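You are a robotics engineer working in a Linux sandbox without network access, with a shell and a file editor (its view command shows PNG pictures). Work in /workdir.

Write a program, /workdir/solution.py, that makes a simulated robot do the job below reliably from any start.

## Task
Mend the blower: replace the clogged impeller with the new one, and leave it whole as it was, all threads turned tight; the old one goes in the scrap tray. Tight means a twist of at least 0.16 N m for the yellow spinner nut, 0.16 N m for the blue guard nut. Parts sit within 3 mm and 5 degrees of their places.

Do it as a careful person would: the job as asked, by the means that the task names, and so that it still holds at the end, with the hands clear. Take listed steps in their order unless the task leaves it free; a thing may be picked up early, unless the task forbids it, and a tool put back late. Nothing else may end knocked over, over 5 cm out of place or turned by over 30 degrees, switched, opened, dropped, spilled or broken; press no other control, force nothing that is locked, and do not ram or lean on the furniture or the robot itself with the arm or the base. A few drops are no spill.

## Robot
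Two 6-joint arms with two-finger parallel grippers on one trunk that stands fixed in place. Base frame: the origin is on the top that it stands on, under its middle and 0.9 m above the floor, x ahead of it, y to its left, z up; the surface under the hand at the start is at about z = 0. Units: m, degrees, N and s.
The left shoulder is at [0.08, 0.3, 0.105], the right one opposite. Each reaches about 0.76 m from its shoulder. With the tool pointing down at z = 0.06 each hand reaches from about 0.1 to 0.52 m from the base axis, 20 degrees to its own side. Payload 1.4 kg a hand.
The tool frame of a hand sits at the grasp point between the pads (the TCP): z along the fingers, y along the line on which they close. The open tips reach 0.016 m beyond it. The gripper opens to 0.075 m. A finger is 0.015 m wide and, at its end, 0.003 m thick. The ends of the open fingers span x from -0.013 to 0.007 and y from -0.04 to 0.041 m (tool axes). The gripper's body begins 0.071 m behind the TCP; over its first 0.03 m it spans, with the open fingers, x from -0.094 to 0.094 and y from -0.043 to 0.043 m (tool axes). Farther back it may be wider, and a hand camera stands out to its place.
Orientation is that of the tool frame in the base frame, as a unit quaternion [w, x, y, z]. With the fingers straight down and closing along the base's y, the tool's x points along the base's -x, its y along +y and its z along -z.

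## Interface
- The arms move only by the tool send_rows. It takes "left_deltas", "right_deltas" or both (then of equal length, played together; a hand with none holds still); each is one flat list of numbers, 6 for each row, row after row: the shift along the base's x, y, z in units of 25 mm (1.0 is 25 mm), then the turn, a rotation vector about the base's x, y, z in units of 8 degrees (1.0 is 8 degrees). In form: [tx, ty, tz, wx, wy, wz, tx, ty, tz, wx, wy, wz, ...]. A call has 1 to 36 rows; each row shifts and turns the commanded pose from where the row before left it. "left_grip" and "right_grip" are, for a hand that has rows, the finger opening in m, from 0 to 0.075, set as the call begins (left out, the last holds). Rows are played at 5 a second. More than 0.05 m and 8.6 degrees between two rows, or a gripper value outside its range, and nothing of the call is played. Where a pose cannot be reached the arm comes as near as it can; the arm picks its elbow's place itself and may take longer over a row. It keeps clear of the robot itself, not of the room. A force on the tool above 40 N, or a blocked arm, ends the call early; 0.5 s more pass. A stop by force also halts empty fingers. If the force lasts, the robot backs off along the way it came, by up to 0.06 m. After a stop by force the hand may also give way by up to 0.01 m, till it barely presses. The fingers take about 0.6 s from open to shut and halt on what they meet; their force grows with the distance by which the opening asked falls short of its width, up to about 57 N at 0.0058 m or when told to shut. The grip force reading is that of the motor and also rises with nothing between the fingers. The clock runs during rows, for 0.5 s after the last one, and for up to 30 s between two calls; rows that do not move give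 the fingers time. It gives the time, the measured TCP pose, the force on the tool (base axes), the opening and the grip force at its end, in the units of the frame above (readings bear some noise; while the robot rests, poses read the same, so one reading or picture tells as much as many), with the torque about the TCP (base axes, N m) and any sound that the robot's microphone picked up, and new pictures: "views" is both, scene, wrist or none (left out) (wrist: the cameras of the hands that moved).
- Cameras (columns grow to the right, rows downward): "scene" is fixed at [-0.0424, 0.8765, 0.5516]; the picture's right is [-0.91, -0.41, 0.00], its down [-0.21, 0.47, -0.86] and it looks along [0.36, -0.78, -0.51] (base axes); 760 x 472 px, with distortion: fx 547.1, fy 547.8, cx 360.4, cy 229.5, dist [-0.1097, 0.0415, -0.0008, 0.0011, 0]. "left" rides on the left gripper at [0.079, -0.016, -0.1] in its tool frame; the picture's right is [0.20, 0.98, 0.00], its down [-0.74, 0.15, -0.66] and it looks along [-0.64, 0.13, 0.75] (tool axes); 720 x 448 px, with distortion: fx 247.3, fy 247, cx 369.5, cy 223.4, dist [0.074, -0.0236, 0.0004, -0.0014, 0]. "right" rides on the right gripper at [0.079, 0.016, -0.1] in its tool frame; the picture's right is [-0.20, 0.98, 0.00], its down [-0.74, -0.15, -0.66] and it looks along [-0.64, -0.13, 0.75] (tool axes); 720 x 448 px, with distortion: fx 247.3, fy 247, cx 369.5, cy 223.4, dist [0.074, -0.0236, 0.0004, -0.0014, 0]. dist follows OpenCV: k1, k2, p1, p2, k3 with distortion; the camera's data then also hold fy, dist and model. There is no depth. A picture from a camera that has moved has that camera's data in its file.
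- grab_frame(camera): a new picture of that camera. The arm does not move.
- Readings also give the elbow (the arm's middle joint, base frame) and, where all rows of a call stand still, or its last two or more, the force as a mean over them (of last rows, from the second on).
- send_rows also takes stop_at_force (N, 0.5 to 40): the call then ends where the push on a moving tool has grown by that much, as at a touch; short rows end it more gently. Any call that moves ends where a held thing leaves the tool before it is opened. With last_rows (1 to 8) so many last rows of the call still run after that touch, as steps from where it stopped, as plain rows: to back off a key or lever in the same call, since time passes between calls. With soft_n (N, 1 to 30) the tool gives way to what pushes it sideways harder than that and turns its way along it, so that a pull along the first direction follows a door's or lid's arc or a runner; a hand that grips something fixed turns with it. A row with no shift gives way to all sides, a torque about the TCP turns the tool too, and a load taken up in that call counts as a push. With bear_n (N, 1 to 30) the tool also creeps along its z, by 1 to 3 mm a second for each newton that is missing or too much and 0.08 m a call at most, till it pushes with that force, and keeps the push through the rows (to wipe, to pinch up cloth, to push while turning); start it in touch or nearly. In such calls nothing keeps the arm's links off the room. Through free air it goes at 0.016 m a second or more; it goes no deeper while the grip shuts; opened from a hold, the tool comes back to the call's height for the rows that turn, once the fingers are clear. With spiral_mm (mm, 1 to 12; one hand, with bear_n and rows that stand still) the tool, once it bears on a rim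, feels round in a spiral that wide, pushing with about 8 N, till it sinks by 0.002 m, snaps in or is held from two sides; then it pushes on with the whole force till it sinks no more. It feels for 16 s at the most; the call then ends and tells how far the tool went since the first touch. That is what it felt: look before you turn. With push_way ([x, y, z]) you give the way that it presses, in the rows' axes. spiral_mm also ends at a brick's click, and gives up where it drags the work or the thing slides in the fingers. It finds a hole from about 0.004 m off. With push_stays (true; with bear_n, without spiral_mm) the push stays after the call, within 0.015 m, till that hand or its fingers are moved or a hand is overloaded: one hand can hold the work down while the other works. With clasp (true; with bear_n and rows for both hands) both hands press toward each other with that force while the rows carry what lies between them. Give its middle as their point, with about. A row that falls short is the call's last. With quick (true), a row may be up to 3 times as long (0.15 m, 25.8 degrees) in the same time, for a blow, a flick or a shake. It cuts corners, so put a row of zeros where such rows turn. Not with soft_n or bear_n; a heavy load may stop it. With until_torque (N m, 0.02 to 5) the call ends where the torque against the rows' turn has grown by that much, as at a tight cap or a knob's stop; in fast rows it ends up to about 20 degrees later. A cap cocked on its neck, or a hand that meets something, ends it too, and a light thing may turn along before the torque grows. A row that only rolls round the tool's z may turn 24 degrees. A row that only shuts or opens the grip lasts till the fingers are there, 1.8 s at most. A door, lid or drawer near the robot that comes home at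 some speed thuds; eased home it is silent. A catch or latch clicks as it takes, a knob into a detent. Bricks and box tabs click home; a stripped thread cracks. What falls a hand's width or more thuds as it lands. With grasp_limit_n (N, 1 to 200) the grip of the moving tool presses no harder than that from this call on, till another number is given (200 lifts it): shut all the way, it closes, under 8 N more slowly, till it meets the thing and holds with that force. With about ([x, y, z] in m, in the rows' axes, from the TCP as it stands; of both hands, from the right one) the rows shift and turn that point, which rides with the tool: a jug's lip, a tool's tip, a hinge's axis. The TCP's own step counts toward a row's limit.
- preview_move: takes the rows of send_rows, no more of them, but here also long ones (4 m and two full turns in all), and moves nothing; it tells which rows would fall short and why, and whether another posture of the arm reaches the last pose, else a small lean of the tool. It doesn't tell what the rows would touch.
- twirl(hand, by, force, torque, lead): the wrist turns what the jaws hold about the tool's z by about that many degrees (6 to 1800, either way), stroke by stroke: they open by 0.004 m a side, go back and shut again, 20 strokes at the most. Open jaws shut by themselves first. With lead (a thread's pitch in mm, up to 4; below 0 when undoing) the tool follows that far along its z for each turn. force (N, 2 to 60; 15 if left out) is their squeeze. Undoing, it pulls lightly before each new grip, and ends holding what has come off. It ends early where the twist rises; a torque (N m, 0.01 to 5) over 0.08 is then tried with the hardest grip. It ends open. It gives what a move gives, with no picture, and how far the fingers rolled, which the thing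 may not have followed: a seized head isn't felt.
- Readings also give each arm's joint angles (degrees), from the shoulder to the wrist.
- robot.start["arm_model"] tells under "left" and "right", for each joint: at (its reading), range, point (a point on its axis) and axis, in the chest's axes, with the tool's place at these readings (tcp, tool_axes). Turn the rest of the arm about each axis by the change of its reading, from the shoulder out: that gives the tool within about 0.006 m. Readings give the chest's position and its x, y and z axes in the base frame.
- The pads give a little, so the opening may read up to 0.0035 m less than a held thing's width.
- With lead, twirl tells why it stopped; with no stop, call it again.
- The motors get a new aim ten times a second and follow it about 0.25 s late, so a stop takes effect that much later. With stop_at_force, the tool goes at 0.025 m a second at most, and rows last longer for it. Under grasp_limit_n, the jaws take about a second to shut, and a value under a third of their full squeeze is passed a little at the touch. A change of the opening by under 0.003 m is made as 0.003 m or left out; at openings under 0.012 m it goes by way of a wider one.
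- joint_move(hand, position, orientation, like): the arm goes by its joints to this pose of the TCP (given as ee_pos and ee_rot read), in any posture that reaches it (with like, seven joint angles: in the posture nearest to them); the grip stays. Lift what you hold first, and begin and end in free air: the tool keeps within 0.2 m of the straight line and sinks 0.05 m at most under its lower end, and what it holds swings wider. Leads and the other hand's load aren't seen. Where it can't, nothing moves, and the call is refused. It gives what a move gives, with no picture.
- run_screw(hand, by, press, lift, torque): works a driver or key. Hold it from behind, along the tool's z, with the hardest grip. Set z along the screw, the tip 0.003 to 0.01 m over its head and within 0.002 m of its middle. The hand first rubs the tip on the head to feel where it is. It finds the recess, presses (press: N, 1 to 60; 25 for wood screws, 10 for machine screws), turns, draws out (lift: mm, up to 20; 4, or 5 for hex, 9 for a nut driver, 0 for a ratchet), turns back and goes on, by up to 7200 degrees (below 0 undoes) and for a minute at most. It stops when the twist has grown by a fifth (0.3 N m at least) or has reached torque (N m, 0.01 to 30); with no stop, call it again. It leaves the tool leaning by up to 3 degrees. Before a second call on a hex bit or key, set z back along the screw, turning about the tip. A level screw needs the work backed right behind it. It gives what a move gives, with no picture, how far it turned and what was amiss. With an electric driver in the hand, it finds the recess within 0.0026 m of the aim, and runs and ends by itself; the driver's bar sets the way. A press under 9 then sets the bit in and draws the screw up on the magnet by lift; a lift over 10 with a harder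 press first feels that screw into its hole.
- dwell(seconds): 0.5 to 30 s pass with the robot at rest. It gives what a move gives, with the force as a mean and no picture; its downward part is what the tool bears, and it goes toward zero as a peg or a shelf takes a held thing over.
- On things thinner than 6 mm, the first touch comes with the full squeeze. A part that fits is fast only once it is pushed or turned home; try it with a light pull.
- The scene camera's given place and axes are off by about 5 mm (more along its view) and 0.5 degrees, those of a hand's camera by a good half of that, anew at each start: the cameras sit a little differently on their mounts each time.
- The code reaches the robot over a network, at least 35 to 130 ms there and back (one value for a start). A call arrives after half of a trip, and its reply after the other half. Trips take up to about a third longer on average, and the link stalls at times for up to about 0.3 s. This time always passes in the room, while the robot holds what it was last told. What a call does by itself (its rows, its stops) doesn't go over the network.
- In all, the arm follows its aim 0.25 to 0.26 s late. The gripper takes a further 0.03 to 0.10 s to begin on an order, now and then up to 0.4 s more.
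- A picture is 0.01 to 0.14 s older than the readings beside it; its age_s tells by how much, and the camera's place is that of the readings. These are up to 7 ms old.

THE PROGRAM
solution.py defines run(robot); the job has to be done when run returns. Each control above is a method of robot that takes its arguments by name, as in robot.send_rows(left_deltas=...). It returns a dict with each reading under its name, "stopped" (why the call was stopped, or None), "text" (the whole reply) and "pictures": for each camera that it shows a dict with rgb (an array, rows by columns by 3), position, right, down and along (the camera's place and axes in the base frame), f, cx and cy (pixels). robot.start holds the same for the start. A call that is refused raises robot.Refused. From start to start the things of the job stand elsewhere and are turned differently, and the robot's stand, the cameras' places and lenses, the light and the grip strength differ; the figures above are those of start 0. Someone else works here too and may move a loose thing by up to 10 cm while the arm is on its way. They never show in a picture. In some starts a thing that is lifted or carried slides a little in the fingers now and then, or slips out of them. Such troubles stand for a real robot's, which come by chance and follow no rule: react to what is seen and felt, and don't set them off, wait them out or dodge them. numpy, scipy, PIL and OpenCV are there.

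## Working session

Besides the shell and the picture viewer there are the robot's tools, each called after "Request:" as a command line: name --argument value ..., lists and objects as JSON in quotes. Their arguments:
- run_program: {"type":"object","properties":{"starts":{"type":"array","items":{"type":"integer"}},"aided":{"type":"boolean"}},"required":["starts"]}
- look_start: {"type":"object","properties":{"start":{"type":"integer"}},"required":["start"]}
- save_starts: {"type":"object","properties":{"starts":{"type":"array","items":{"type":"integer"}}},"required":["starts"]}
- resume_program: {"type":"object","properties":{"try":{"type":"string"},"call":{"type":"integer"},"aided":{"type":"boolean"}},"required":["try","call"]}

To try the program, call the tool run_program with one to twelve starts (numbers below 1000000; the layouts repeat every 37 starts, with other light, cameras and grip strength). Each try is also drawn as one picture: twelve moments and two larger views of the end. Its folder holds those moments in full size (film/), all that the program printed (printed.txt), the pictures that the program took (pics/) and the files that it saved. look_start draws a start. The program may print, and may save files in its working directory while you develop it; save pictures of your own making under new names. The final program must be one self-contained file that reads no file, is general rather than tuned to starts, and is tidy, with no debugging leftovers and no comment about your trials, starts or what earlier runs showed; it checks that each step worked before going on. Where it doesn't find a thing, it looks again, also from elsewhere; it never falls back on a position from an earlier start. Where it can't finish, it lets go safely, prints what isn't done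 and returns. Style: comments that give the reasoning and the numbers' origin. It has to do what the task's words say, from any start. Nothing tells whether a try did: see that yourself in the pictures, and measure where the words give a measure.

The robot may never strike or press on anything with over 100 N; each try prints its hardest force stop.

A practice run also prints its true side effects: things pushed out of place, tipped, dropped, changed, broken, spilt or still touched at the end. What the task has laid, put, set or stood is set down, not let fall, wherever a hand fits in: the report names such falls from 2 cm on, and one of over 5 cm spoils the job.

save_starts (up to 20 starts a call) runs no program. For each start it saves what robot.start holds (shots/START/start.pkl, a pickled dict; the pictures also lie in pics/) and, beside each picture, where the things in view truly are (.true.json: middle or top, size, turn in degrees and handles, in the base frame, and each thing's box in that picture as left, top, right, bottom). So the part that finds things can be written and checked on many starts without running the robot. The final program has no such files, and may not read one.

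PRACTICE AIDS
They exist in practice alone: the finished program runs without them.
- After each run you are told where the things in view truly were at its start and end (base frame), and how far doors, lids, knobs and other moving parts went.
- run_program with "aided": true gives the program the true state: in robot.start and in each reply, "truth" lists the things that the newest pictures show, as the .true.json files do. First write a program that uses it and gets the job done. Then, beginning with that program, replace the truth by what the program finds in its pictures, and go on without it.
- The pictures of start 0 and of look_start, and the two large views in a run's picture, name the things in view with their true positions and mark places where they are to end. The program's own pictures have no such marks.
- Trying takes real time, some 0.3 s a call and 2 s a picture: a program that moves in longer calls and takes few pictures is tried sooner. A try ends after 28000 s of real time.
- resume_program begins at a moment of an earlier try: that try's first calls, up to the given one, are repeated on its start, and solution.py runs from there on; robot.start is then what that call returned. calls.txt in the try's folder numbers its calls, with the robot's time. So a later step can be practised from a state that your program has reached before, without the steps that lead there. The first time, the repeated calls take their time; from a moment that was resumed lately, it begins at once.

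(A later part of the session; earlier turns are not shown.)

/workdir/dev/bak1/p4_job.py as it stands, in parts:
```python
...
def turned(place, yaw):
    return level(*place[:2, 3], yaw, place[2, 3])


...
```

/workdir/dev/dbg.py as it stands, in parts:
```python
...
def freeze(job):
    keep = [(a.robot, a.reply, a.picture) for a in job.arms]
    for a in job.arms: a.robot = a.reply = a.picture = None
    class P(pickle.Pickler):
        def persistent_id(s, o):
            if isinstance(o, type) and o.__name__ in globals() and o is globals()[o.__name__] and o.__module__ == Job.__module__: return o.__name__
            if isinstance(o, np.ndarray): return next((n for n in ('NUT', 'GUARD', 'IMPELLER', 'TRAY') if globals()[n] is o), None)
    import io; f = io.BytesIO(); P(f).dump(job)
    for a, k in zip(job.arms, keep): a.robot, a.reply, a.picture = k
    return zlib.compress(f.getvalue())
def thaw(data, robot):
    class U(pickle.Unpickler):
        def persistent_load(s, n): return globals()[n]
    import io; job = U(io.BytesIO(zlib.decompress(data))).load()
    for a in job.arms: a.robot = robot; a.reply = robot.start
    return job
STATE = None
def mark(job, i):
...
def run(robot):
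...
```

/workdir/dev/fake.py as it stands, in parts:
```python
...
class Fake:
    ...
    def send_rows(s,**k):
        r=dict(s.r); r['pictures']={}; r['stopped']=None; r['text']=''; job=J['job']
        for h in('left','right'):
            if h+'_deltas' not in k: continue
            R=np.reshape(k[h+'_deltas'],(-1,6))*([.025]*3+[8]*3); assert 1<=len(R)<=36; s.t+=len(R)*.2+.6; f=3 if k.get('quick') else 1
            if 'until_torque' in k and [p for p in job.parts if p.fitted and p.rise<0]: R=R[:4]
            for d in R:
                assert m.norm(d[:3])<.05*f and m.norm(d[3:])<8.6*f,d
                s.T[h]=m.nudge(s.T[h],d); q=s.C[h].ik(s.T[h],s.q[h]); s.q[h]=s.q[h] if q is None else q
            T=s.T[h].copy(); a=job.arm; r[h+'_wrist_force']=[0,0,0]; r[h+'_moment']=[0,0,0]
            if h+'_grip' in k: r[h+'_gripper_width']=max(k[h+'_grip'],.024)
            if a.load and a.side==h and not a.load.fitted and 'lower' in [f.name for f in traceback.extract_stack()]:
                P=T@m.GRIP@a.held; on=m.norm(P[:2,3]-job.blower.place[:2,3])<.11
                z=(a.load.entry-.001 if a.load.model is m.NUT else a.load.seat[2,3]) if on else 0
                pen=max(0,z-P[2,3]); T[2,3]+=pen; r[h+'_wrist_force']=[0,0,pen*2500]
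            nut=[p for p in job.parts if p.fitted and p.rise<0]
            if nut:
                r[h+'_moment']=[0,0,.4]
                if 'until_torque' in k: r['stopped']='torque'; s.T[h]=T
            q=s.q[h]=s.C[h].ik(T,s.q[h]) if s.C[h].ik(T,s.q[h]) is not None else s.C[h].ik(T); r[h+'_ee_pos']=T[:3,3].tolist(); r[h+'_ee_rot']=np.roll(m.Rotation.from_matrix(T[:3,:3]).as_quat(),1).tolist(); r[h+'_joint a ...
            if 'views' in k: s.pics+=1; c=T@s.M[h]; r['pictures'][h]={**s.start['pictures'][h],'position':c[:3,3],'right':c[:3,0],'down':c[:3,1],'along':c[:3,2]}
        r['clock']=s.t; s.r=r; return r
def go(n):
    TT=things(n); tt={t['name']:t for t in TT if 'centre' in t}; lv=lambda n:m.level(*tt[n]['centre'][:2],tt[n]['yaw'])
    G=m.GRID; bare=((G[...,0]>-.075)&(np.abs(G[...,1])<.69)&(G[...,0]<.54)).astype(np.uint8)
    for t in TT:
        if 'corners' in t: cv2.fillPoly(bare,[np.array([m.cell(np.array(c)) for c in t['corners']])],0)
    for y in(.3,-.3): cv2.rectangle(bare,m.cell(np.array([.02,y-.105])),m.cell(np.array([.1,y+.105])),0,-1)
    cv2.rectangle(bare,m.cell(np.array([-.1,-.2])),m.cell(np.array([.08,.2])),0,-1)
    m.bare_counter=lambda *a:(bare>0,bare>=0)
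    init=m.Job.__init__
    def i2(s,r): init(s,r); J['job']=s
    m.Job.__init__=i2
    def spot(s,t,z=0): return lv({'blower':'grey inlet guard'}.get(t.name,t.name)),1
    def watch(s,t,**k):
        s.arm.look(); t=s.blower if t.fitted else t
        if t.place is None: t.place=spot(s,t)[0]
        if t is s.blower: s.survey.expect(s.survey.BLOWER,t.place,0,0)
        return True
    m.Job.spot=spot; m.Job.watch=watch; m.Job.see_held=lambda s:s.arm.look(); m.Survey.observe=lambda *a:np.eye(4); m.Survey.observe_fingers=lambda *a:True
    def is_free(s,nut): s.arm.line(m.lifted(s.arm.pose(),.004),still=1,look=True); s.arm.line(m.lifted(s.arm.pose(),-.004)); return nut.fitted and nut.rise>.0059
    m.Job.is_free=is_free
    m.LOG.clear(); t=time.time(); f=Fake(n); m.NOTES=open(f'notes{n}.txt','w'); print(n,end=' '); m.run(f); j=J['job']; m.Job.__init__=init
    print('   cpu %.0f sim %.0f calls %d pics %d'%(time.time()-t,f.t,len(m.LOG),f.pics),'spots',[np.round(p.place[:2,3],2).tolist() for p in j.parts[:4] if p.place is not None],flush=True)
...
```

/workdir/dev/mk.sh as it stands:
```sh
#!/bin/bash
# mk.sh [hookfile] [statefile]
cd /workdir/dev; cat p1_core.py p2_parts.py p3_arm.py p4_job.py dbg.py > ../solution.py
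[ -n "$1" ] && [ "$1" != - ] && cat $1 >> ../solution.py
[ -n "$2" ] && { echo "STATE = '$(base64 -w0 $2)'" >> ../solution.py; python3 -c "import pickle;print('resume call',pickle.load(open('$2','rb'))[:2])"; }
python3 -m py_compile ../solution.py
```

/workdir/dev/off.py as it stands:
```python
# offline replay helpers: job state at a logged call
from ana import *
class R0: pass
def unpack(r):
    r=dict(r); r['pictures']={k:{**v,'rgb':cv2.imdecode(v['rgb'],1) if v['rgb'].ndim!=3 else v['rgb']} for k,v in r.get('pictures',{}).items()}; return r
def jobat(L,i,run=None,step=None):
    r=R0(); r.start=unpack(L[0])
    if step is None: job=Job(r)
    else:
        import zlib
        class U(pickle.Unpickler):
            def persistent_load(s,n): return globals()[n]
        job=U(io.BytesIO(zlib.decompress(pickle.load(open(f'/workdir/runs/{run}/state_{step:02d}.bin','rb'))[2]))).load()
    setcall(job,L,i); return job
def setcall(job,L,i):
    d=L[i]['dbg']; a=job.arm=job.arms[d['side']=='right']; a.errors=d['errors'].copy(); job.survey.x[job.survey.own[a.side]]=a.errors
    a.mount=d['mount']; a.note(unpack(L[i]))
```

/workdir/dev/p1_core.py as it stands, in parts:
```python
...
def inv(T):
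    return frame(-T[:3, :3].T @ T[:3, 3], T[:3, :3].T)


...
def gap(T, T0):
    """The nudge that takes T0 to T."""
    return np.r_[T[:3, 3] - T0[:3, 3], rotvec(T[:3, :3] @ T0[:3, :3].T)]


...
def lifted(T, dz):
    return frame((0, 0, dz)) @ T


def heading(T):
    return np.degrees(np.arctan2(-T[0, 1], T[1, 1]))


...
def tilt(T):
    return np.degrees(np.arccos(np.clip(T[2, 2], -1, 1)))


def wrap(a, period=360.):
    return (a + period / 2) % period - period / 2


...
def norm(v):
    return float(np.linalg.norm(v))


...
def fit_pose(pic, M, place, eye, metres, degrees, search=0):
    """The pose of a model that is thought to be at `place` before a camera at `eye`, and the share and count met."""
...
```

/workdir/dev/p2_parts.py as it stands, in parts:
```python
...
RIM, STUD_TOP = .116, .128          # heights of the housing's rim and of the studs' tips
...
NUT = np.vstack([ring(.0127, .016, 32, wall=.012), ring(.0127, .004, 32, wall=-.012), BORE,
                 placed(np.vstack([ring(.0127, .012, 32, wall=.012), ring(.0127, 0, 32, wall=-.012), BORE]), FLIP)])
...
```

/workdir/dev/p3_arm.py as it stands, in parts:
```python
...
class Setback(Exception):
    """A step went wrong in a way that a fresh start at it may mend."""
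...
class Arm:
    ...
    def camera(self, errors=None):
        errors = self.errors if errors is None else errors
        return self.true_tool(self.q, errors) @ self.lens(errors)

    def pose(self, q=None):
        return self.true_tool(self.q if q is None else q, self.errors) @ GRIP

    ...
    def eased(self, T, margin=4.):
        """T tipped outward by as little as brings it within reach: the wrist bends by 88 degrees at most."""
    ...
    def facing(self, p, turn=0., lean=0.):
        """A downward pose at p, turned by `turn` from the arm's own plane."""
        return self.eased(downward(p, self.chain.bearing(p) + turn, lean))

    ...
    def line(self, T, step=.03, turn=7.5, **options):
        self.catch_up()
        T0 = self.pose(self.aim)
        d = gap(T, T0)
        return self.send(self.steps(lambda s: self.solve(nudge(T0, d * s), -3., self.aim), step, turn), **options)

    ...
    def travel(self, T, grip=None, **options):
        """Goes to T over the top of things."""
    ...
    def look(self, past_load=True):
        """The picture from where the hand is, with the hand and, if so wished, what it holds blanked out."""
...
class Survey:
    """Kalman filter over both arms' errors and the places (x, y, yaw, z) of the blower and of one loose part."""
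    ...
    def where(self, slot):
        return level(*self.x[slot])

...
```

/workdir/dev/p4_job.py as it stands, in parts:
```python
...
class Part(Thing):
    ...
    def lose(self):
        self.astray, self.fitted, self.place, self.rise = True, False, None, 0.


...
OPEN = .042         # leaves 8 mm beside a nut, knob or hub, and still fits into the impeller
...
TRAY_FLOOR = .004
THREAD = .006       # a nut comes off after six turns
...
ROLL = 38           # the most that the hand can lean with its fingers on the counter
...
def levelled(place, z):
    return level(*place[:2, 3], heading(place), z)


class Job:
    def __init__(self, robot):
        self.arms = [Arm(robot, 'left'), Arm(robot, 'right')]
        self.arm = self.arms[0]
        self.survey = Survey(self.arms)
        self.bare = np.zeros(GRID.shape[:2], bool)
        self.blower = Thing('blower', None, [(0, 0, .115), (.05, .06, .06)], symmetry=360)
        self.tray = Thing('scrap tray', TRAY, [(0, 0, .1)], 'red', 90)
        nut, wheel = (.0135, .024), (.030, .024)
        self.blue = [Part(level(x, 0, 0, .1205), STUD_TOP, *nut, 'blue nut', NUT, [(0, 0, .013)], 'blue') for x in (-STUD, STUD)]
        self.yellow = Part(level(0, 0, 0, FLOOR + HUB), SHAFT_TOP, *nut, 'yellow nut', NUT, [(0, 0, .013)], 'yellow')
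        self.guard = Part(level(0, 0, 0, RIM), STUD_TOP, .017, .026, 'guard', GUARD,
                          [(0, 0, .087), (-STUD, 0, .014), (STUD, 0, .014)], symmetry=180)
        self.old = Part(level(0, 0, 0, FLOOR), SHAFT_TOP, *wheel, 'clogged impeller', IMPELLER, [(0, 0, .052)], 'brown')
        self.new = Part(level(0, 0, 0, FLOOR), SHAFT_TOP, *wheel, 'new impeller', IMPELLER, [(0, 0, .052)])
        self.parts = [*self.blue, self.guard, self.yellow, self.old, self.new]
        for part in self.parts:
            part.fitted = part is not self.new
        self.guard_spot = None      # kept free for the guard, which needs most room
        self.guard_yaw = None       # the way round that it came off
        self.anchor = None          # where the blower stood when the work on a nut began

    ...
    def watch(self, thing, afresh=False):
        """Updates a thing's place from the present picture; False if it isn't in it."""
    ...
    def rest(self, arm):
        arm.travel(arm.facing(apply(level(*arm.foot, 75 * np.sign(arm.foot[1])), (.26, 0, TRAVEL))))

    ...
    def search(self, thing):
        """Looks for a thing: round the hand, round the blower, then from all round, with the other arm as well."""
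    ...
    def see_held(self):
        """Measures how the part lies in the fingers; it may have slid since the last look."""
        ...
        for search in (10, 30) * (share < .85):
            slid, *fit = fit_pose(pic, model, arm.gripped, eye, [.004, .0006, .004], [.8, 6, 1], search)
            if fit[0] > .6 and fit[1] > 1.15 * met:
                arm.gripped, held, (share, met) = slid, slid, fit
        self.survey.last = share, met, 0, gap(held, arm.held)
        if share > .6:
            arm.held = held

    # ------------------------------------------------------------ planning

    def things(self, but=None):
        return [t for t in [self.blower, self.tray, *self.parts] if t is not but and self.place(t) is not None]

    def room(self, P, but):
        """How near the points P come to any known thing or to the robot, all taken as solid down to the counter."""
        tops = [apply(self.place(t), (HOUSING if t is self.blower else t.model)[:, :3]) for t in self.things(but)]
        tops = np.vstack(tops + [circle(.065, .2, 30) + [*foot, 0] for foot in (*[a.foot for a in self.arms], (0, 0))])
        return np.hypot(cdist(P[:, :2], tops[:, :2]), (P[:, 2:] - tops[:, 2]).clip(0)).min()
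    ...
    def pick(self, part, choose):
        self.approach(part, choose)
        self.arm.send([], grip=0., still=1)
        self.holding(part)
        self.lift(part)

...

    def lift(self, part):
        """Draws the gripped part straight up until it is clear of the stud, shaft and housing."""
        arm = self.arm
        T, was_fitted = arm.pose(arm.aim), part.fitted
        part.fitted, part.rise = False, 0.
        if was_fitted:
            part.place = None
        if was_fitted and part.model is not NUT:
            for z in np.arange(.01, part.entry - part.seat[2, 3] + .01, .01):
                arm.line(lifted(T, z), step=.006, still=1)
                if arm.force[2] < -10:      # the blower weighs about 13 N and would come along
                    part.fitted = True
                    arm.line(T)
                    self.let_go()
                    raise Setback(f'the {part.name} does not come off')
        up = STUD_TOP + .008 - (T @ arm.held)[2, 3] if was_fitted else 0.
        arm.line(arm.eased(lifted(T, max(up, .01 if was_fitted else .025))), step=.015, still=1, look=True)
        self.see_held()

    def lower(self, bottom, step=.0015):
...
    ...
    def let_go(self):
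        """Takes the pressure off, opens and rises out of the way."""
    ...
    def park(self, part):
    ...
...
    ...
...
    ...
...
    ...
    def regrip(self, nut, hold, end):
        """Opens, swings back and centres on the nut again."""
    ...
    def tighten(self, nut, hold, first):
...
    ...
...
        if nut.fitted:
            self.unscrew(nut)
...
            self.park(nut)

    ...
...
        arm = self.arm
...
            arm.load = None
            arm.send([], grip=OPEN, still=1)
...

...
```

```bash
        arm.line(arm.eased(lifted(T, max(up, .01 if was_fitted else .025))), step=.015, still=1, look=True)
        self.see_held()

    def lower(self, bottom, step=.0015):
        """Lowers the held part, plumb, until it meets something or its origin is at `bottom`; True if it met."""
        arm = self.arm
        T, drift = arm.pose(arm.aim), np.zeros(6)
        while (arm.pose() @ arm.held)[2, 3] > bottom:
            T, before = lifted(T, -step), arm.pose()[2, 3]
            if not arm.line(nudge(T, drift), still=1):
                return True
            # Joint friction alone reads as up to some 5 N, but then the hand still follows.
            stalled = before - arm.pose()[2, 3] < .6 * step
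            if arm.force[2] > (6.5 if stalled else 10) or arm.pose()[2, 3] - T[2, 3] > .008:
                return True
            drift = np.clip(drift + .4 * gap(T, arm.pose()) * [1, 1, 0, 1, 1, 1], *np.outer([-1, 1], [.002] * 3 + [1.] * 3))
        return False

    def let_go(self):
        """Takes the pressure off, opens and rises out of the way."""
        arm = self.arm
        arm.load = None
        arm.catch_up()
        T = arm.pose(arm.aim)
        T[2, 3] = arm.pose()[2, 3]
        arm.line(T)
        arm.send([], grip=OPEN, still=1)
        arm.line(arm.eased(lifted(T, .02), 0.), step=.015)
        arm.line(arm.eased(lifted(T, .06)), still=1, look=True)

    def put_down(self, part, place):
        arm = self.arm
        arm.line(arm.eased(lifted(place, .007) @ inv(arm.held)), step=.015)
        if not self.lower(place[2, 3] - .015, .002):
            raise Setback(f'there is nothing under the {part.name}')
        part.place = arm.pose() @ arm.held
        if not part.astray:
            part.place = levelled(part.place, place[2, 3])
        self.let_go()

    def free_spot(self, part, *holds):
        """Brings the held part over a free place and makes sure that nothing has been put there."""
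        arm = self.arm
        for tries_left in 2, 1, 0:
            place = next(self.free_spots(part, *holds), None)
            if place is None:
                break
            arm.travel(arm.raised(place @ holds[0]), still=1, look=True)
            bare, seen = bare_counter(arm.look(), arm.camera())
            under = np.linalg.norm(GRID - place[:2, 3], axis=2) < part.footprint[0, 2] + .01
            if (under & seen & ~bare).sum() < .4 * under.sum() or not tries_left:
                return place
            self.bare &= ~(under & seen & ~bare)
        raise Setback(f'there is no room on the counter for the {part.name}')

    def park(self, part):
        arm = self.arm
        place = self.free_spot(part, inv(arm.held))
        arm.travel(arm.eased(lifted(place, .04) @ inv(arm.held)), still=1, look=True)
        self.see_held()
        part.astray = False
        self.put_down(part, place)
        self.watch(part)

    def line_up(self, part, yaw, offset):
        """Brings the held part to just above its stud or shaft, by sight."""
        arm = self.arm

        def goal(height):
            seat = self.survey.where(Survey.BLOWER) @ part.seat
            return level(*seat[:2, 3] + offset, yaw(seat), part.entry + height)

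        for height in .025, .006, .004, .004:
            T = goal(height) @ inv(arm.held)
            arm.travel(arm.eased(T) if height > .01 else T)
            arm.settle(.002 if height > .01 else .001, 2)
            seen = self.watch(self.blower)
            self.see_held()
            miss = gap(arm.pose() @ arm.held, goal(height))
            if not seen:
                self.search(self.blower)
            if not seen or norm(miss[:2]) > .015:
                raise Setback('the blower is not where it was')
            if height < .01 and norm(miss[:2]) + np.radians(abs(miss[5])) * STUD * bool(part.symmetry) < .0012:
                break
        arm.line(goal(.0025) @ inv(arm.held))

    def slide_on(self, part, yaw):
        """Lowers the held guard or impeller over its studs or shaft."""
        arm, seat = self.arm, part.seat[2, 3]
        for offset in OFFSETS:
            self.line_up(part, yaw, offset)
            met = self.lower(part.entry - .005) or self.lower(seat + .007, .005) or self.lower(seat - .008)
            self.see_held()
            if met and (arm.pose() @ arm.held)[2, 3] < seat + .003:
                part.fitted = True
                self.let_go()
                return self.watch(self.blower)
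            arm.line(lifted(arm.pose(), part.entry + .004 - (arm.pose() @ arm.held)[2, 3]), step=.006)
        raise Setback(f'the {part.name} does not go on')

    # ------------------------------------------------------------ parts that fell

    def any_grip(self, part, place):
        """A pose in which to grip a part however it lies."""
        if tilt(place) < 45:
            holds = [grasp(part, lean) for lean in (5, 20, 35, -10)]
            grips = (turned(place, yaw) @ hold for hold in holds for yaw in self.yaws(place, hold))
        else:
            # Across the nut's wheel, leaning so that the hand has the longest way to turn it upright.
            # Leaning fingertips reach 0.011 m below the grip.
            middle = apply(place, (0, 0, .01))
            middle[2] = apply(place, NUT[:, :3])[:, 2].min() + .0125
            ahead, top = self.arm.chain.bearing(middle), np.degrees(np.arctan2(place[1, 2], place[0, 2]))
            ways = [(top, 1), (top + 180, -1)]
            if tilt(place) > 135:
                ways = [(ahead + turn, way) for turn in (60, -60, 80, -80, 30, -30, 0) for way in (1, -1)]
            grips = (downward(middle, yaw, -way * lean) for lean in np.linspace(ROLL, -20, 7) for yaw, way in ways)
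        for T in grips:
            if self.can(T) and self.room(apply(T, TIPS), part) > .003:
                return T
        raise Setback(f'there is no way to grip the {part.name}')

    def roll(self, nut):
        """Sets a held nut down as nearly upright as the hand can lean: from its head on its side, from there on its foot."""
        arm = self.arm
        lean = min(range(-ROLL, ROLL + 1, 2), key=lambda lean: tilt(downward((0, 0, 0), 0, lean) @ arm.held))
        height = -apply(downward((0, 0, 0), 0, lean) @ arm.held, NUT[:, :3])[:, 2].min()
        hold, next_hold = downward((0, 0, max(height, .0125)), 0, lean), downward((0, 0, .0125), 0, -lean)
        place = self.free_spot(nut, hold, next_hold)
        self.put_down(nut, place @ hold @ arm.held)

    def retrieve(self, part):
        """Finds a part that fell and, unless it lies well, puts it upright on a free place."""
        arm = self.arm
        for _ in range(6):
            if arm.load is not part:
                if part.place is None:
                    self.search(part)
                arm.travel(arm.facing(np.r_[part.place[:2, 3], part.place[2, 3] + .08 if part.model is NUT and part.place[2, 3] < .03 and self.room(part.place[None, :3, 3], part) > .13 else .17]),
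                           grip=OPEN, still=1, look=True)
                if not self.watch(part):
                    part.place = None
                    continue
                place, off = part.place, gap(part.place, self.seat(part))
                askew = abs(wrap(heading(place) - heading(self.seat(part)), 180)) * bool(part.symmetry)
                if norm(off[:2]) < .004 and max(tilt(place), askew) < 6 and abs(off[2]) < (.011 if part.model is NUT else .005):
                    part.astray, part.fitted = False, True
                    if part.model is NUT:       # there is no telling how far it is on its thread
                        part.rise = np.clip(off[2] + .002, 0, THREAD)
                        self.take_off(part)
                    return
                handy = all(next(self.yaws(levelled(place, 0.), grasp(part, lean)), None) is not None for lean in (0, 25))
                if tilt(place) < 10 and place[2, 3] < .01 and (handy or self.is_scrapped(part)):
                    part.astray, part.place = False, levelled(place, TRAY_FLOOR * self.is_scrapped(part))
                    return
                self.pick(part, lambda place: self.any_grip(part, place))
            if tilt(inv(arm.held) @ np.diag([-1., 1, -1, 1])) < ROLL:
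                return self.park(part)
            self.roll(part)
        raise Setback(f'the {part.name} cannot be put upright')

    # ------------------------------------------------------------ nuts

    def yaw(self, T, hold):
        """The yaw of a hand pose on the scale of sweep()."""
        ahead = self.arm.chain.bearing(T[:3, 3]) - heading(hold)
        return ahead + wrap(heading(T @ inv(hold)) - ahead)

    def axle(self, nut):
        """What the hand swings round. Each grip drags the blower a little: aim 0.5 mm back toward where it stood."""
        place = self.seat(nut)
        back = (self.anchor @ nut.seat)[:2, 3] - place[:2, 3]
        return frame((*back * min(.25, .0005 / (norm(back) + 1e-9)), 0)) @ place

    def stroke(self, nut, hold, end, shut=True, rate=22., **options):
        """Swings the hand round the nut's axis to the yaw `end`; a shut hand follows the thread's pitch."""
        arm, place, climb = self.arm, self.axle(nut), shut * PITCH / 360
        arm.bias = np.zeros(6)      # the friction that it made up for now pulls the other way
        arm.catch_up()
        start, angles = self.yaw(arm.pose(arm.aim), hold), [arm.aim]
        for yaw in np.linspace(start, end, int(np.ceil(abs(end - start) / rate)) + 1)[1:]:
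            angles.append(arm.solve(lifted(turned(place, yaw), climb * (yaw - start)) @ hold, -8., angles[-1]))
            if angles[-1] is None:
                raise Setback(f'the hand cannot swing round the {nut.name}')
        done = arm.send(angles[1:], grip=0. if shut else OPEN, quick=bool(rate > 7), **options)
        nut.rise += climb * (self.yaw(arm.pose(), hold) - start)
        return done

    def regrip(self, nut, hold, end):
        """Opens, swings back and centres on the nut again."""
        arm = self.arm
        arm.load = None
        self.stroke(nut, hold, end, shut=False, wait=2, look=True)
        # Rows add up with a small creep; in free air the hand shows where the command has really got to.
        arm.sent = frame(.3 * gap(arm.tcp, arm.sent)[:3]) @ arm.sent
        self.watch(self.blower)
        T = turned(self.axle(nut), end) @ hold
        miss = norm(gap(T, arm.pose())[:3])
        if miss > .01:
            raise Setback('the blower has been moved')
        if miss > .0014:
            arm.aim = arm.solve(T, -8., arm.aim)
            arm.settle(.0014, 2)

    def is_free(self, nut):
        """Tries a light pull. A nut that is still on its thread takes the blower along, which shows in the pictures."""
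        arm, model = self.arm, self.model(self.blower)
        model = model[np.hypot(*(model[:, :2] - nut.seat[:2, 3]).T) > .0135]
        eye = inv(GRIP) @ arm.lens()

        def seen(grip):     # the grip in the blower's frame
            T0, J = jacobian(lambda x: nudge(grip, x) @ eye, np.zeros(6), [1e-5] * 3 + [.01] * 3)
            return fit_view(arm.look(), model, T0, J @ spread([.001, .001, .003], [1., 1., .5]) @ J.T + spread(.0001, .03))[0] @ inv(eye)

        arm.look()
        T, low = arm.pose(arm.aim), seen(inv(self.survey.where(Survey.BLOWER)) @ arm.pose())
        T[2, 3] = arm.pose()[2, 3]
        for pull in .002, .004, .006, .008:
            arm.line(lifted(T, pull), still=1, look=True)
            risen = seen(lifted(low, pull / 3))[2, 3] - low[2, 3]
            self.pull = risen, arm.pose()[2, 3] - T[2, 3]
            if risen > .0025:
                return True
            if risen < .001 and arm.force[2] < -6:
                break
        arm.line(T)
        return False

    def unscrew(self, nut):
        """Turns a nut off and lifts it. It is tried before each release near the end, as a free nut would fall."""
        arm = self.arm
        hold = grasp(nut, self.nut_lean(nut))
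        first, last = self.sweep(nut, hold)
        self.approach(nut, lambda place: turned(place, first) @ hold)
        self.anchor = self.blower.place
        while nut.rise < 2 * THREAD:
            self.stroke(nut, hold, last, wait=2, look=bool(nut.rise > THREAD - .001))
            self.holding(nut)
            if nut.rise > THREAD - .0004 and self.is_free(nut):
                nut.fitted = False
                # Back to the middle of the swing, where the arm has most room to rise.
                arm.line(arm.eased(lifted(turned(self.seat(nut), (first + last) / 2), .014) @ hold))
                nut.fitted = True
                return self.lift(nut)
            self.regrip(nut, hold, first)
        raise Setback(f'the {nut.name} does not come off')

    def start_thread(self, nut):
        """Presses the held nut lightly on its thread, turns it as far as the wrist goes and tries whether it holds."""
        arm = self.arm
        for offset in OFFSETS:
            first, last = self.sweep(nut, inv(arm.held))
            self.line_up(nut, lambda seat: last, offset)
            self.anchor = self.blower.place
            if not self.lower(nut.entry - .008):
                raise Setback(f'the {nut.name} missed its thread')
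            self.watch(self.blower)
            self.see_held()
            nut.rise = (arm.pose(arm.aim) @ arm.held)[2, 3] - nut.seat[2, 3] + .001
            hold = inv(arm.held)
            self.stroke(nut, hold, last - 42, rate=7.)
            self.stroke(nut, hold, first, rate=15., look=True)
            nut.rise = THREAD - PITCH * (last - first) / 360
            if not self.is_free(nut):
                nut.fitted = True
                return
            nut.rise = 0.
        raise Setback(f'the {nut.name} does not take its thread')

    def tighten(self, nut, hold, first):
        """Turns on in small steps; True once the twist has reached TWIST. It grows by about 0.01 N m a degree."""
        arm, twists = self.arm, [0.]
        for yaw in np.arange(self.yaw(arm.pose(), hold) - 4, first, -4):
            self.stroke(nut, hold, yaw, rate=7., still=1)
            twists.append(arm.moment[2])
            if np.mean(twists[-2:]) > TWIST:
                return True
            if len(twists) > 6 and max(twists) < .15:       # it was only friction that stopped the stroke
                break
        return False

    # ------------------------------------------------------------ the steps; each can be begun again after a setback

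    def get_bearings(self):
        """Finds the blower and learns the nearer arm's errors on it."""
        survey = self.survey
        for arm in self.arms:       # straight up first: the hands start as low as the blower's top
            arm.line(arm.raised(arm.pose()), still=1, look=True)
            survey.observe_fingers(arm)
        for arm in self.arms:
            self.use(arm)
            arm.travel(next(self.lookouts(arm)), still=1, look=True)
            survey.observe_fingers(arm)
            if self.watch(self.blower):
                break
        else:
            self.search(self.blower)
        arm = min(self.arms, key=lambda a: norm(a.foot - self.blower.place[:2, 3]))
        self.use(arm)
        self.rest(self.arms[arm is self.arms[0]])
        # Seen from all round, the guard shows up each joint's offset.
        for turn, shift in (-80, 0), (0, .04), (0, -.02), (80, 0):
            p = apply(turned(self.blower.place, arm.chain.bearing(self.blower.place[:3, 3])), (shift, 0, .185))
            arm.travel(arm.facing(p, turn * np.sign(arm.foot[1])), still=1, look=True)
            survey.observe_fingers(arm)
            if survey.observe(arm, self.model(self.blower), Survey.BLOWER, 30) is None and not self.watch(self.blower):
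                self.search(self.blower)
            self.blower.place = survey.where(Survey.BLOWER)

    def look_round(self):
        """Finds the new impeller, the tray and room for the parts before anything is taken apart."""
        arm, shown = self.arm, {self.new: 0, self.tray: 0}
        for n, T in enumerate(list(self.lookouts(arm))[1:]):
            arm.travel(T, still=1, look=True)
            self.bare |= bare_counter(arm.look(), arm.camera())[0]
            for thing in shown:
                place, score = self.spot(thing)
                if score > shown[thing]:
                    thing.place, shown[thing] = levelled(place, 0.), score
            if n >= 2:
                self.guard_spot = next(self.free_spots(self.guard, grasp(self.guard, 10)), None)
                if self.guard_spot is not None and shown[self.new] and shown[self.tray] > .4:
                    break
        for thing in shown:
            if thing.place is None:
                self.search(thing)

    def take_off(self, nut):
        if nut.fitted:
            self.unscrew(nut)
        if self.arm.load is nut:
            self.park(nut)

    def take_guard(self):
        arm, guard = self.arm, self.guard
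        if guard.fitted:
            self.guard_yaw = heading(self.seat(guard))
            self.take(guard, next(self.leans(guard, (self.seat(guard), .025)), None))
        if arm.load is guard:
            self.park(guard)
        # Closed, the blower looks much the same from either end; open, it shows which way round it stands.
        arm.travel(arm.facing(np.r_[self.blower.place[:2, 3], .17]), still=1, look=True)
        if not self.watch(self.blower, afresh=True):
            self.search(self.blower)

    def is_scrapped(self, part):
        """Whether it is the old impeller and stands in the tray, which has 0.025 m to spare on each side of it."""
        return part is self.old and part.place is not None and np.abs((inv(self.tray.place) @ part.place)[:2, 3]).max() < .035

    def scrap_old(self):
        arm, old = self.arm, self.old
        if arm.load is not old and self.is_scrapped(old):
            return
        if arm.load is not old:
            # If the tray is too far for a level impeller, the steepest lean comes nearest to that.
            leans = list(self.leans(old, (self.place(old), .05))) or [None]
            level_there = [lean for lean in self.leans(old, (self.tray.place, 0.)) if lean >= 15 and lean in leans]
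            self.take(old, level_there[0] if level_there else leans[-1])
        for _ in range(4):
            before = self.tray.place
            yaw = next(self.yaws(before, inv(arm.held), 0), arm.chain.bearing(before[:3, 3]))
            arm.travel(arm.eased(lifted(turned(before, yaw), .06) @ inv(arm.held)), still=1, look=True)
            self.see_held()
            if not self.watch(self.tray):
                self.search(self.tray)
            elif norm(gap(self.tray.place, before)[:2]) < .012:
                break
        else:
            raise Setback('the scrap tray cannot be made out')
        self.put_down(old, lifted(turned(self.tray.place, yaw), TRAY_FLOOR))
        if not (self.watch(old) and self.is_scrapped(old)):
            old.lose()
            raise Setback('the clogged impeller is not seen in the tray')

    def fit_new(self):
        arm, new = self.arm, self.new
        if not new.fitted:
            if arm.load is not new:
                self.take(new, next(self.leans(new, (new.place, .02), (self.seat(new), .05)), None))
            yaw = next(self.yaws(self.seat(new), inv(arm.held), .05), None)
            if yaw is None:
                self.park(new)
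                raise Setback('the new impeller has to be gripped anew')
            self.slide_on(new, lambda seat: yaw)

    def fit_guard(self):
        arm, guard = self.arm, self.guard

        def yaw(seat):      # it goes back the way round that it came off
            return self.guard_yaw + wrap(heading(seat) - self.guard_yaw, 180)

        if not guard.fitted:
            seat = turned(self.seat(guard), yaw(self.seat(guard)))
            if arm.load is not guard:
                self.take(guard, next(self.leans(guard, (seat, .025), (guard.place, .02)), None),
                          lambda T: self.can(seat @ inv(guard.place) @ T))
            self.slide_on(guard, yaw)

    def screw_on(self, nut):
        arm, lean = self.arm, self.nut_lean(nut)
        hold = grasp(nut, lean)
        if nut.fitted:
            self.approach(nut, lambda place: turned(place, self.sweep(nut, hold)[0]) @ hold)
            self.anchor = self.blower.place
        else:
            self.take(nut, lean)
            self.start_thread(nut)
        first, last = self.sweep(nut, hold)
        while nut.rise > -THREAD / 2:
            self.regrip(nut, hold, last)
            # A torque stop comes a quarter of a second late, so the last turns are slow.
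            free = self.stroke(nut, hold, first, rate=7. if nut.rise < .0015 else 22., wait=2, until_torque=.1)
            self.holding(nut)
            if not free and self.tighten(nut, hold, first):
                self.let_go()
                if nut.rise < .002:
                    nut.rise = 0.
                    return
                break
        nut.rise = max(nut.rise, THREAD - .001) if nut.rise < 0 else nut.rise
        self.take_off(nut)
        raise Setback(f'the {nut.name} did not run down its thread')

    def steps(self):
        one, other = self.blue
        return [('find the blower', self.get_bearings),
                ('find the new impeller and the scrap tray', self.look_round),
                ('take off the first guard nut', lambda: self.take_off(one)),
                ('take off the second guard nut', lambda: self.take_off(other)),
                ('take off the guard', self.take_guard),
                ('take off the spinner nut', lambda: self.take_off(self.yellow)),
                ('put the clogged impeller in the scrap tray', self.scrap_old),
                ('fit the new impeller', self.fit_new),
                ('screw the spinner nut on tight', lambda: self.screw_on(self.yellow)),
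                ('fit the guard', self.fit_guard),
                ('screw the first guard nut on tight', lambda: self.screw_on(one)),
                ('screw the second guard nut on tight', lambda: self.screw_on(other)),
                ('take the hands clear', lambda: self.rest(self.arm))]

    def back_off(self):
        """After a setback: lets go of what is on the blower, keeps hold of anything else, and rises."""
        arm = self.arm
        if arm.load is None or arm.load.fitted:
            arm.load = None
            arm.send([], grip=OPEN, still=1)
        arm.line(arm.raised(arm.pose()), step=.02)

    def attempt(self, step, failures):
        """Does a step, going at it again after each setback; False if it can't be done."""
        for tries in range(6):
            try:
                if tries:
                    self.back_off()
                for part in self.parts:
                    if part.astray:
                        self.retrieve(part)
                step()
                return True
            except failures as why:
                print('Setback:', why)
        return False

    def give_up(self):
        self.back_off()
        if self.arm.load:
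            self.park(self.arm.load)
        self.rest(self.arm)


def run(robot):
    job, failures = Job(robot), (Setback, robot.Refused)
    steps = job.steps()
    while steps and job.attempt(steps[0][1], failures):
        print('Done:', steps.pop(0)[0])
    if steps:
        job.attempt(job.give_up, failures)
        print('Not done:', '; '.join(what for what, _ in steps))
E
python3 - <<'E'
s=open('/workdir/dev/dbg.py').read()
i=s.index('def run(robot):')
s=s[:i]+'''_print = print
def print(*a, **k):
    if 'file' not in k and a and a[0] == 'Setback:':
        say('!!!!! SETBACK', a[1], '|', '<'.join(f.name for f in traceback.extract_tb(a[1].__traceback__)[::-1][:5])); a = (*a, '#%d' % (len(LOG) - 1 + BASE[0]))
    _print(*a, **k)
def run(robot):
    i = -1
    try:
        robot = Rec(robot); first = 0
        if STATE:
            first, BASE[0], data = pickle.loads(base64.b64decode(STATE)); job = thaw(data, robot)
        else: job = Job(robot)
        for i, (what, f) in list(enumerate(job.steps()))[first:]:
            mark(job, i); say('=====', i, what)
            if hook(job, i): break
            if not job.attempt(f, (Setback, robot.Refused)):
                print('NOT DONE', what); job.give_up(); break
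        say('===== end'); print('ended at step', i, LOG[-1]['clock'])
    except Exception: say(traceback.format_exc()); print('step', i, traceback.format_exc()[-150:])
    finally: pickle.dump(LOG, open('log.pkl', 'wb'))
'''
s=s.replace("wrapm(Job, 'watch',","wrapm(Job, 'spot_astray', lambda j, r, thing: say('     astray', thing.name, None if r is None else v1(np.r_[r[:3, 3] * 1000, tilt(r), np.degrees(np.arctan2(r[1, 2], r[0, 2]))]), tr(j, thing, r)))\nwrapm(Job, 'watch',")
s=s.replace("'run', 'look',","'run', 'attempt', 'look',")
open('/workdir/dev/dbg.py','w').write(s)
E
./mk.sh -; python3 fake.py 0 4 23 34 2>&1 | tail -20
```

```text
ended at step 8 2919.000000000001
   cpu 21 sim 2919 calls 2039 pics 268 spots [[0.13, -0.0], [0.2, 0.04], [0.05, -0.58], [0.43, -0.23]]
23 Setback: the yellow nut did not run down its thread #585
Setback: the yellow nut did not run down its thread #928
Setback: the yellow nut did not run down its thread #1271
Setback: the yellow nut did not run down its thread #1614
Setback: the yellow nut did not run down its thread #1957
Setback: the yellow nut did not run down its thread #2300
NOT DONE screw the spinner nut on tight
ended at step 8 3240.599999999995
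   cpu 21 sim 3241 calls 2304 pics 284 spots [[0.22, -0.17], [0.25, -0.23], [0.18, -0.03], [0.14, -0.58]]
34 Setback: the yellow nut did not run down its thread #555
Setback: the yellow nut did not run down its thread #866
Setback: the yellow nut did not run down its thread #1177
Setback: the yellow nut did not run down its thread #1488
Setback: the yellow nut did not run down its thread #1799
Setback: the yellow nut did not run down its thread #2110
NOT DONE screw the spinner nut on tight
ended at step 8 2982.0000000000123
   cpu 22 sim 2982 calls 2114 pics 274 spots [[0.17, 0.02], [0.24, 0.01], [0.41, -0.18], [0.31, -0.04]]
```

```bash
cd /workdir/dev; cat > sub.py <<'E'
def sub(f,a,b,n=1):
    s=open(f).read(); assert s.count(a)>=1,(f,a); assert n==0 or s.count(a)==n,(f,a,s.count(a)); open(f,'w').write(s.replace(a,b))
def between(f,a,b,new):
    s=open(f).read(); i=s.index(a); j=s.index(b,i); open(f,'w').write(s[:i]+new+s[j:])
E
python3 - <<'E'
from sub import *
f='p4_job.py'
between(f,'''                nut.fitted = False
                # Back''','''            self.regrip(nut, hold, first)''','''                # Up, and back to the middle of the swing, where the arm has most room to rise.
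                T = arm.eased(lifted(turned(self.seat(nut), (first + last) / 2), .016) @ hold)
                nut.fitted, nut.place, nut.rise = False, None, 0.
                arm.line(T, still=1, look=True)
                return self.see_held()
''')
between(f,'''    def lift(self, part):''','''    def lower(''','''    def lift(self, part):
        """Draws the gripped part straight up until it is clear of the studs or the shaft."""
        arm = self.arm
        T, up = arm.pose(arm.aim), .025
        if part.fitted:
            for z in np.arange(.01, part.entry - part.seat[2, 3] + .01, .01):
                arm.line(lifted(T, z), step=.006, still=1)
                if arm.force[2] < -10:      # the blower weighs about 13 N and would come along
                    arm.line(T)
                    raise Setback(f'the {part.name} does not come off')
            up = STUD_TOP + .008 - part.seat[2, 3]
        part.fitted, part.place = False, None
        arm.line(arm.eased(lifted(T, up)), step=.015, still=1, look=True)
        self.see_held()

''')
between(f,'''    def retrieve(self, part):''','''    # ------------------------------------------------------------ nuts''','''    def retrieve(self, part):
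        """Finds a part that fell and puts it upright on a free place, unless it fell where it belongs."""
        arm = self.arm
        for _ in range(6):
            if arm.load is not part:
                if part.place is None:
                    self.search(part)
                views = [arm.facing(part.place[:3, 3] + (0, 0, up), turn) for up in (.08, .12, .2) for turn in (0, 60, -60)]
                arm.travel(next(filter(self.can, views), views[-1]), grip=OPEN, still=1, look=True)
                if not self.watch(part):
                    part.place = None
                    continue
                if self.is_seated(part, part.place):
                    part.astray, part.fitted = False, True
                    if part.model is NUT:       # there is no telling how well it is on its thread
                        part.rise = np.clip(part.place[2, 3] - part.seat[2, 3] + .002, 0, THREAD)
                        self.take_off(part)
                    return
                if self.is_scrapped(part):
                    part.astray, part.place = False, levelled(part.place, TRAY_FLOOR)
                    return
                self.pick(part, lambda place: self.any_grip(part, place))
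            if part.model is not NUT or -arm.held[2, 2] > np.cos(np.radians(ROLL)):
                return self.park(part)
            self.roll(part)
        raise Setback(f'the {part.name} cannot be put upright')

''')
sub(f,'''    # ------------------------------------------------------------ planning
''','''    def is_seated(self, part, place):
        """Whether a part seen at `place` is on its shaft or studs; a nut may be anywhere on its thread."""
        seat = self.survey.where(Survey.BLOWER) @ part.seat
        off, askew = gap(place, seat), abs(wrap(heading(place) - heading(seat), 180)) * bool(part.symmetry)
        return norm(off[:2]) < .004 and max(tilt(place), askew) < 6 and abs(off[2]) < (.011 if part.model is NUT else .005)

    def is_scrapped(self, part):
        """Whether it is the old impeller and stands in the tray, which has 0.025 m to spare on each side of it."""
        if part is not self.old or part.place is None:
            return False
        return np.abs((inv(self.tray.place) @ part.place)[:2, 3]).max() < .035 and part.place[2, 3] < .015

    # ------------------------------------------------------------ planning
''')
between(f,'''    def is_scrapped(self, part):
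        """Whether it is the old impeller and stands in the tray, which has 0.025 m to spare on each side of it."""
        return''','''    def scrap_old''','')
sub(f,'''                self.let_go()
                return self.watch(self.blower)
''','''                self.let_go()
                self.watch(self.blower)
                place, share, _ = fit_pose(arm.look(), part.model, self.seat(part), arm.camera(), .002, 2)
                if share > .5 and self.is_seated(part, place):
                    return
                part.lose()
                raise Setback(f'the {part.name} is not seen on its seat')
''')
between(f,'''            if not free and self.tighten(nut, hold, first):''','''    def steps(self):''','''            if not free and self.tighten(nut, hold, first):
                break
        self.let_go()
        if not -THREAD / 2 < nut.rise < .002:       # it never came tight, or jammed on the way
            nut.lose()
            raise Setback(f'the {nut.name} did not run down its thread')
        nut.rise = 0.

''')
between(f,'''    def attempt(self, step, failures):''','''def run(robot):''','''    def attempt(self, step):
        """Does a step, going at it again after each setback; False if it can't be done."""
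        for tries in range(6):
            try:
                if tries:
                    self.back_off()
                for part in self.parts:
                    if part.astray:
                        self.retrieve(part)
                step()
                return True
            except self.failures as why:
                print('Setback:', why)
        return False

    def give_up(self):
        """Sets down what the hand still has and takes the hand clear."""
        for act in self.back_off, lambda: self.arm.load and self.park(self.arm.load), lambda: self.rest(self.arm):
            try:
                act()
            except self.failures as why:
                print('Setback:', why)


''')
s=open(f).read(); s=s[:s.index('def run(robot):')]+'''def run(robot):
    job = Job(robot)
    steps = job.steps()
    while steps and job.attempt(steps[0][1]):
        print('Done:', steps.pop(0)[0])
    if steps:
        job.give_up()
        print('Not done:', '; '.join(what for what, _ in steps))
'''; open(f,'w').write(s)
sub(f,'''        self.arm = self.arms[0]
''','''        self.arm = self.arms[0]
        self.failures = Setback, robot.Refused
''')
sub('dbg.py',"job.attempt(f, (Setback, robot.Refused))","job.attempt(f)")
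sub('dbg.py',"    for a in job.arms: a.robot = a.reply = a.picture = None\n","    for a in job.arms: a.robot = a.reply = a.picture = None\n    fl, job.failures = job.failures, None\n")
sub('dbg.py',"    return zlib.compress","    job.failures = fl\n    return zlib.compress")
sub('dbg.py',"    for a in job.arms: a.robot = robot; a.reply = robot.start\n","    for a in job.arms: a.robot = robot; a.reply = robot.start\n    job.failures = Setback, robot.Refused\n")
sub('fake.py','[0,0,.4]','[0,0,.5]')
sub('fake.py',"    m.Job.spot=spot;","    m.fit_pose=lambda pic,M,place,*a:(place,1,99)\n    m.Job.spot=spot;")
sub('off.py','class R0: pass','class R0: Refused=KeyError')
E
./mk.sh -; (python3 fake.py $(seq 0 18) & python3 fake.py $(seq 19 36); wait) 2>&1 | grep -v cpu | sed 's/ended at step//' | cut -c1-100 | tr '\n' ';'
```

```text
0  12 828.5999999999984;19  12 837.9999999999991;1  12 821.3999999999985;20  12 855.3999999999985;2  12 844.5999999999983;21  12 846.9999999999977;3  12 825.9999999999986;22  12 832.5999999999996;4  12 838.5999999999988;23  12 857.8;5  12 852.3999999999993;24  12 834.9999999999985;6  12 835.399999999999;25  12 812.9999999999986;7  12 822.7999999999984;26  12 841.5999999999984;8  12 850.199999999999;27  12 827.9999999999991;9  12 841.0000000000001;28  12 836.1999999999987;10  12 847.3999999999992;29  12 847.9999999999987;11  12 845.199999999999;30  12 836.3999999999992;12  12 843.9999999999994;31  12 836.9999999999992;13  12 828.5999999999977;32  12 816.7999999999985;33  12 836.5999999999988;14  12 837.3999999999986;15  12 842.9999999999994;34  12 852.5999999999993;35  12 823.5999999999975;16  12 836.1999999999982;36  12 847.1999999999983;17  12 854.999999999999;18  12 819.5999999999983;
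```

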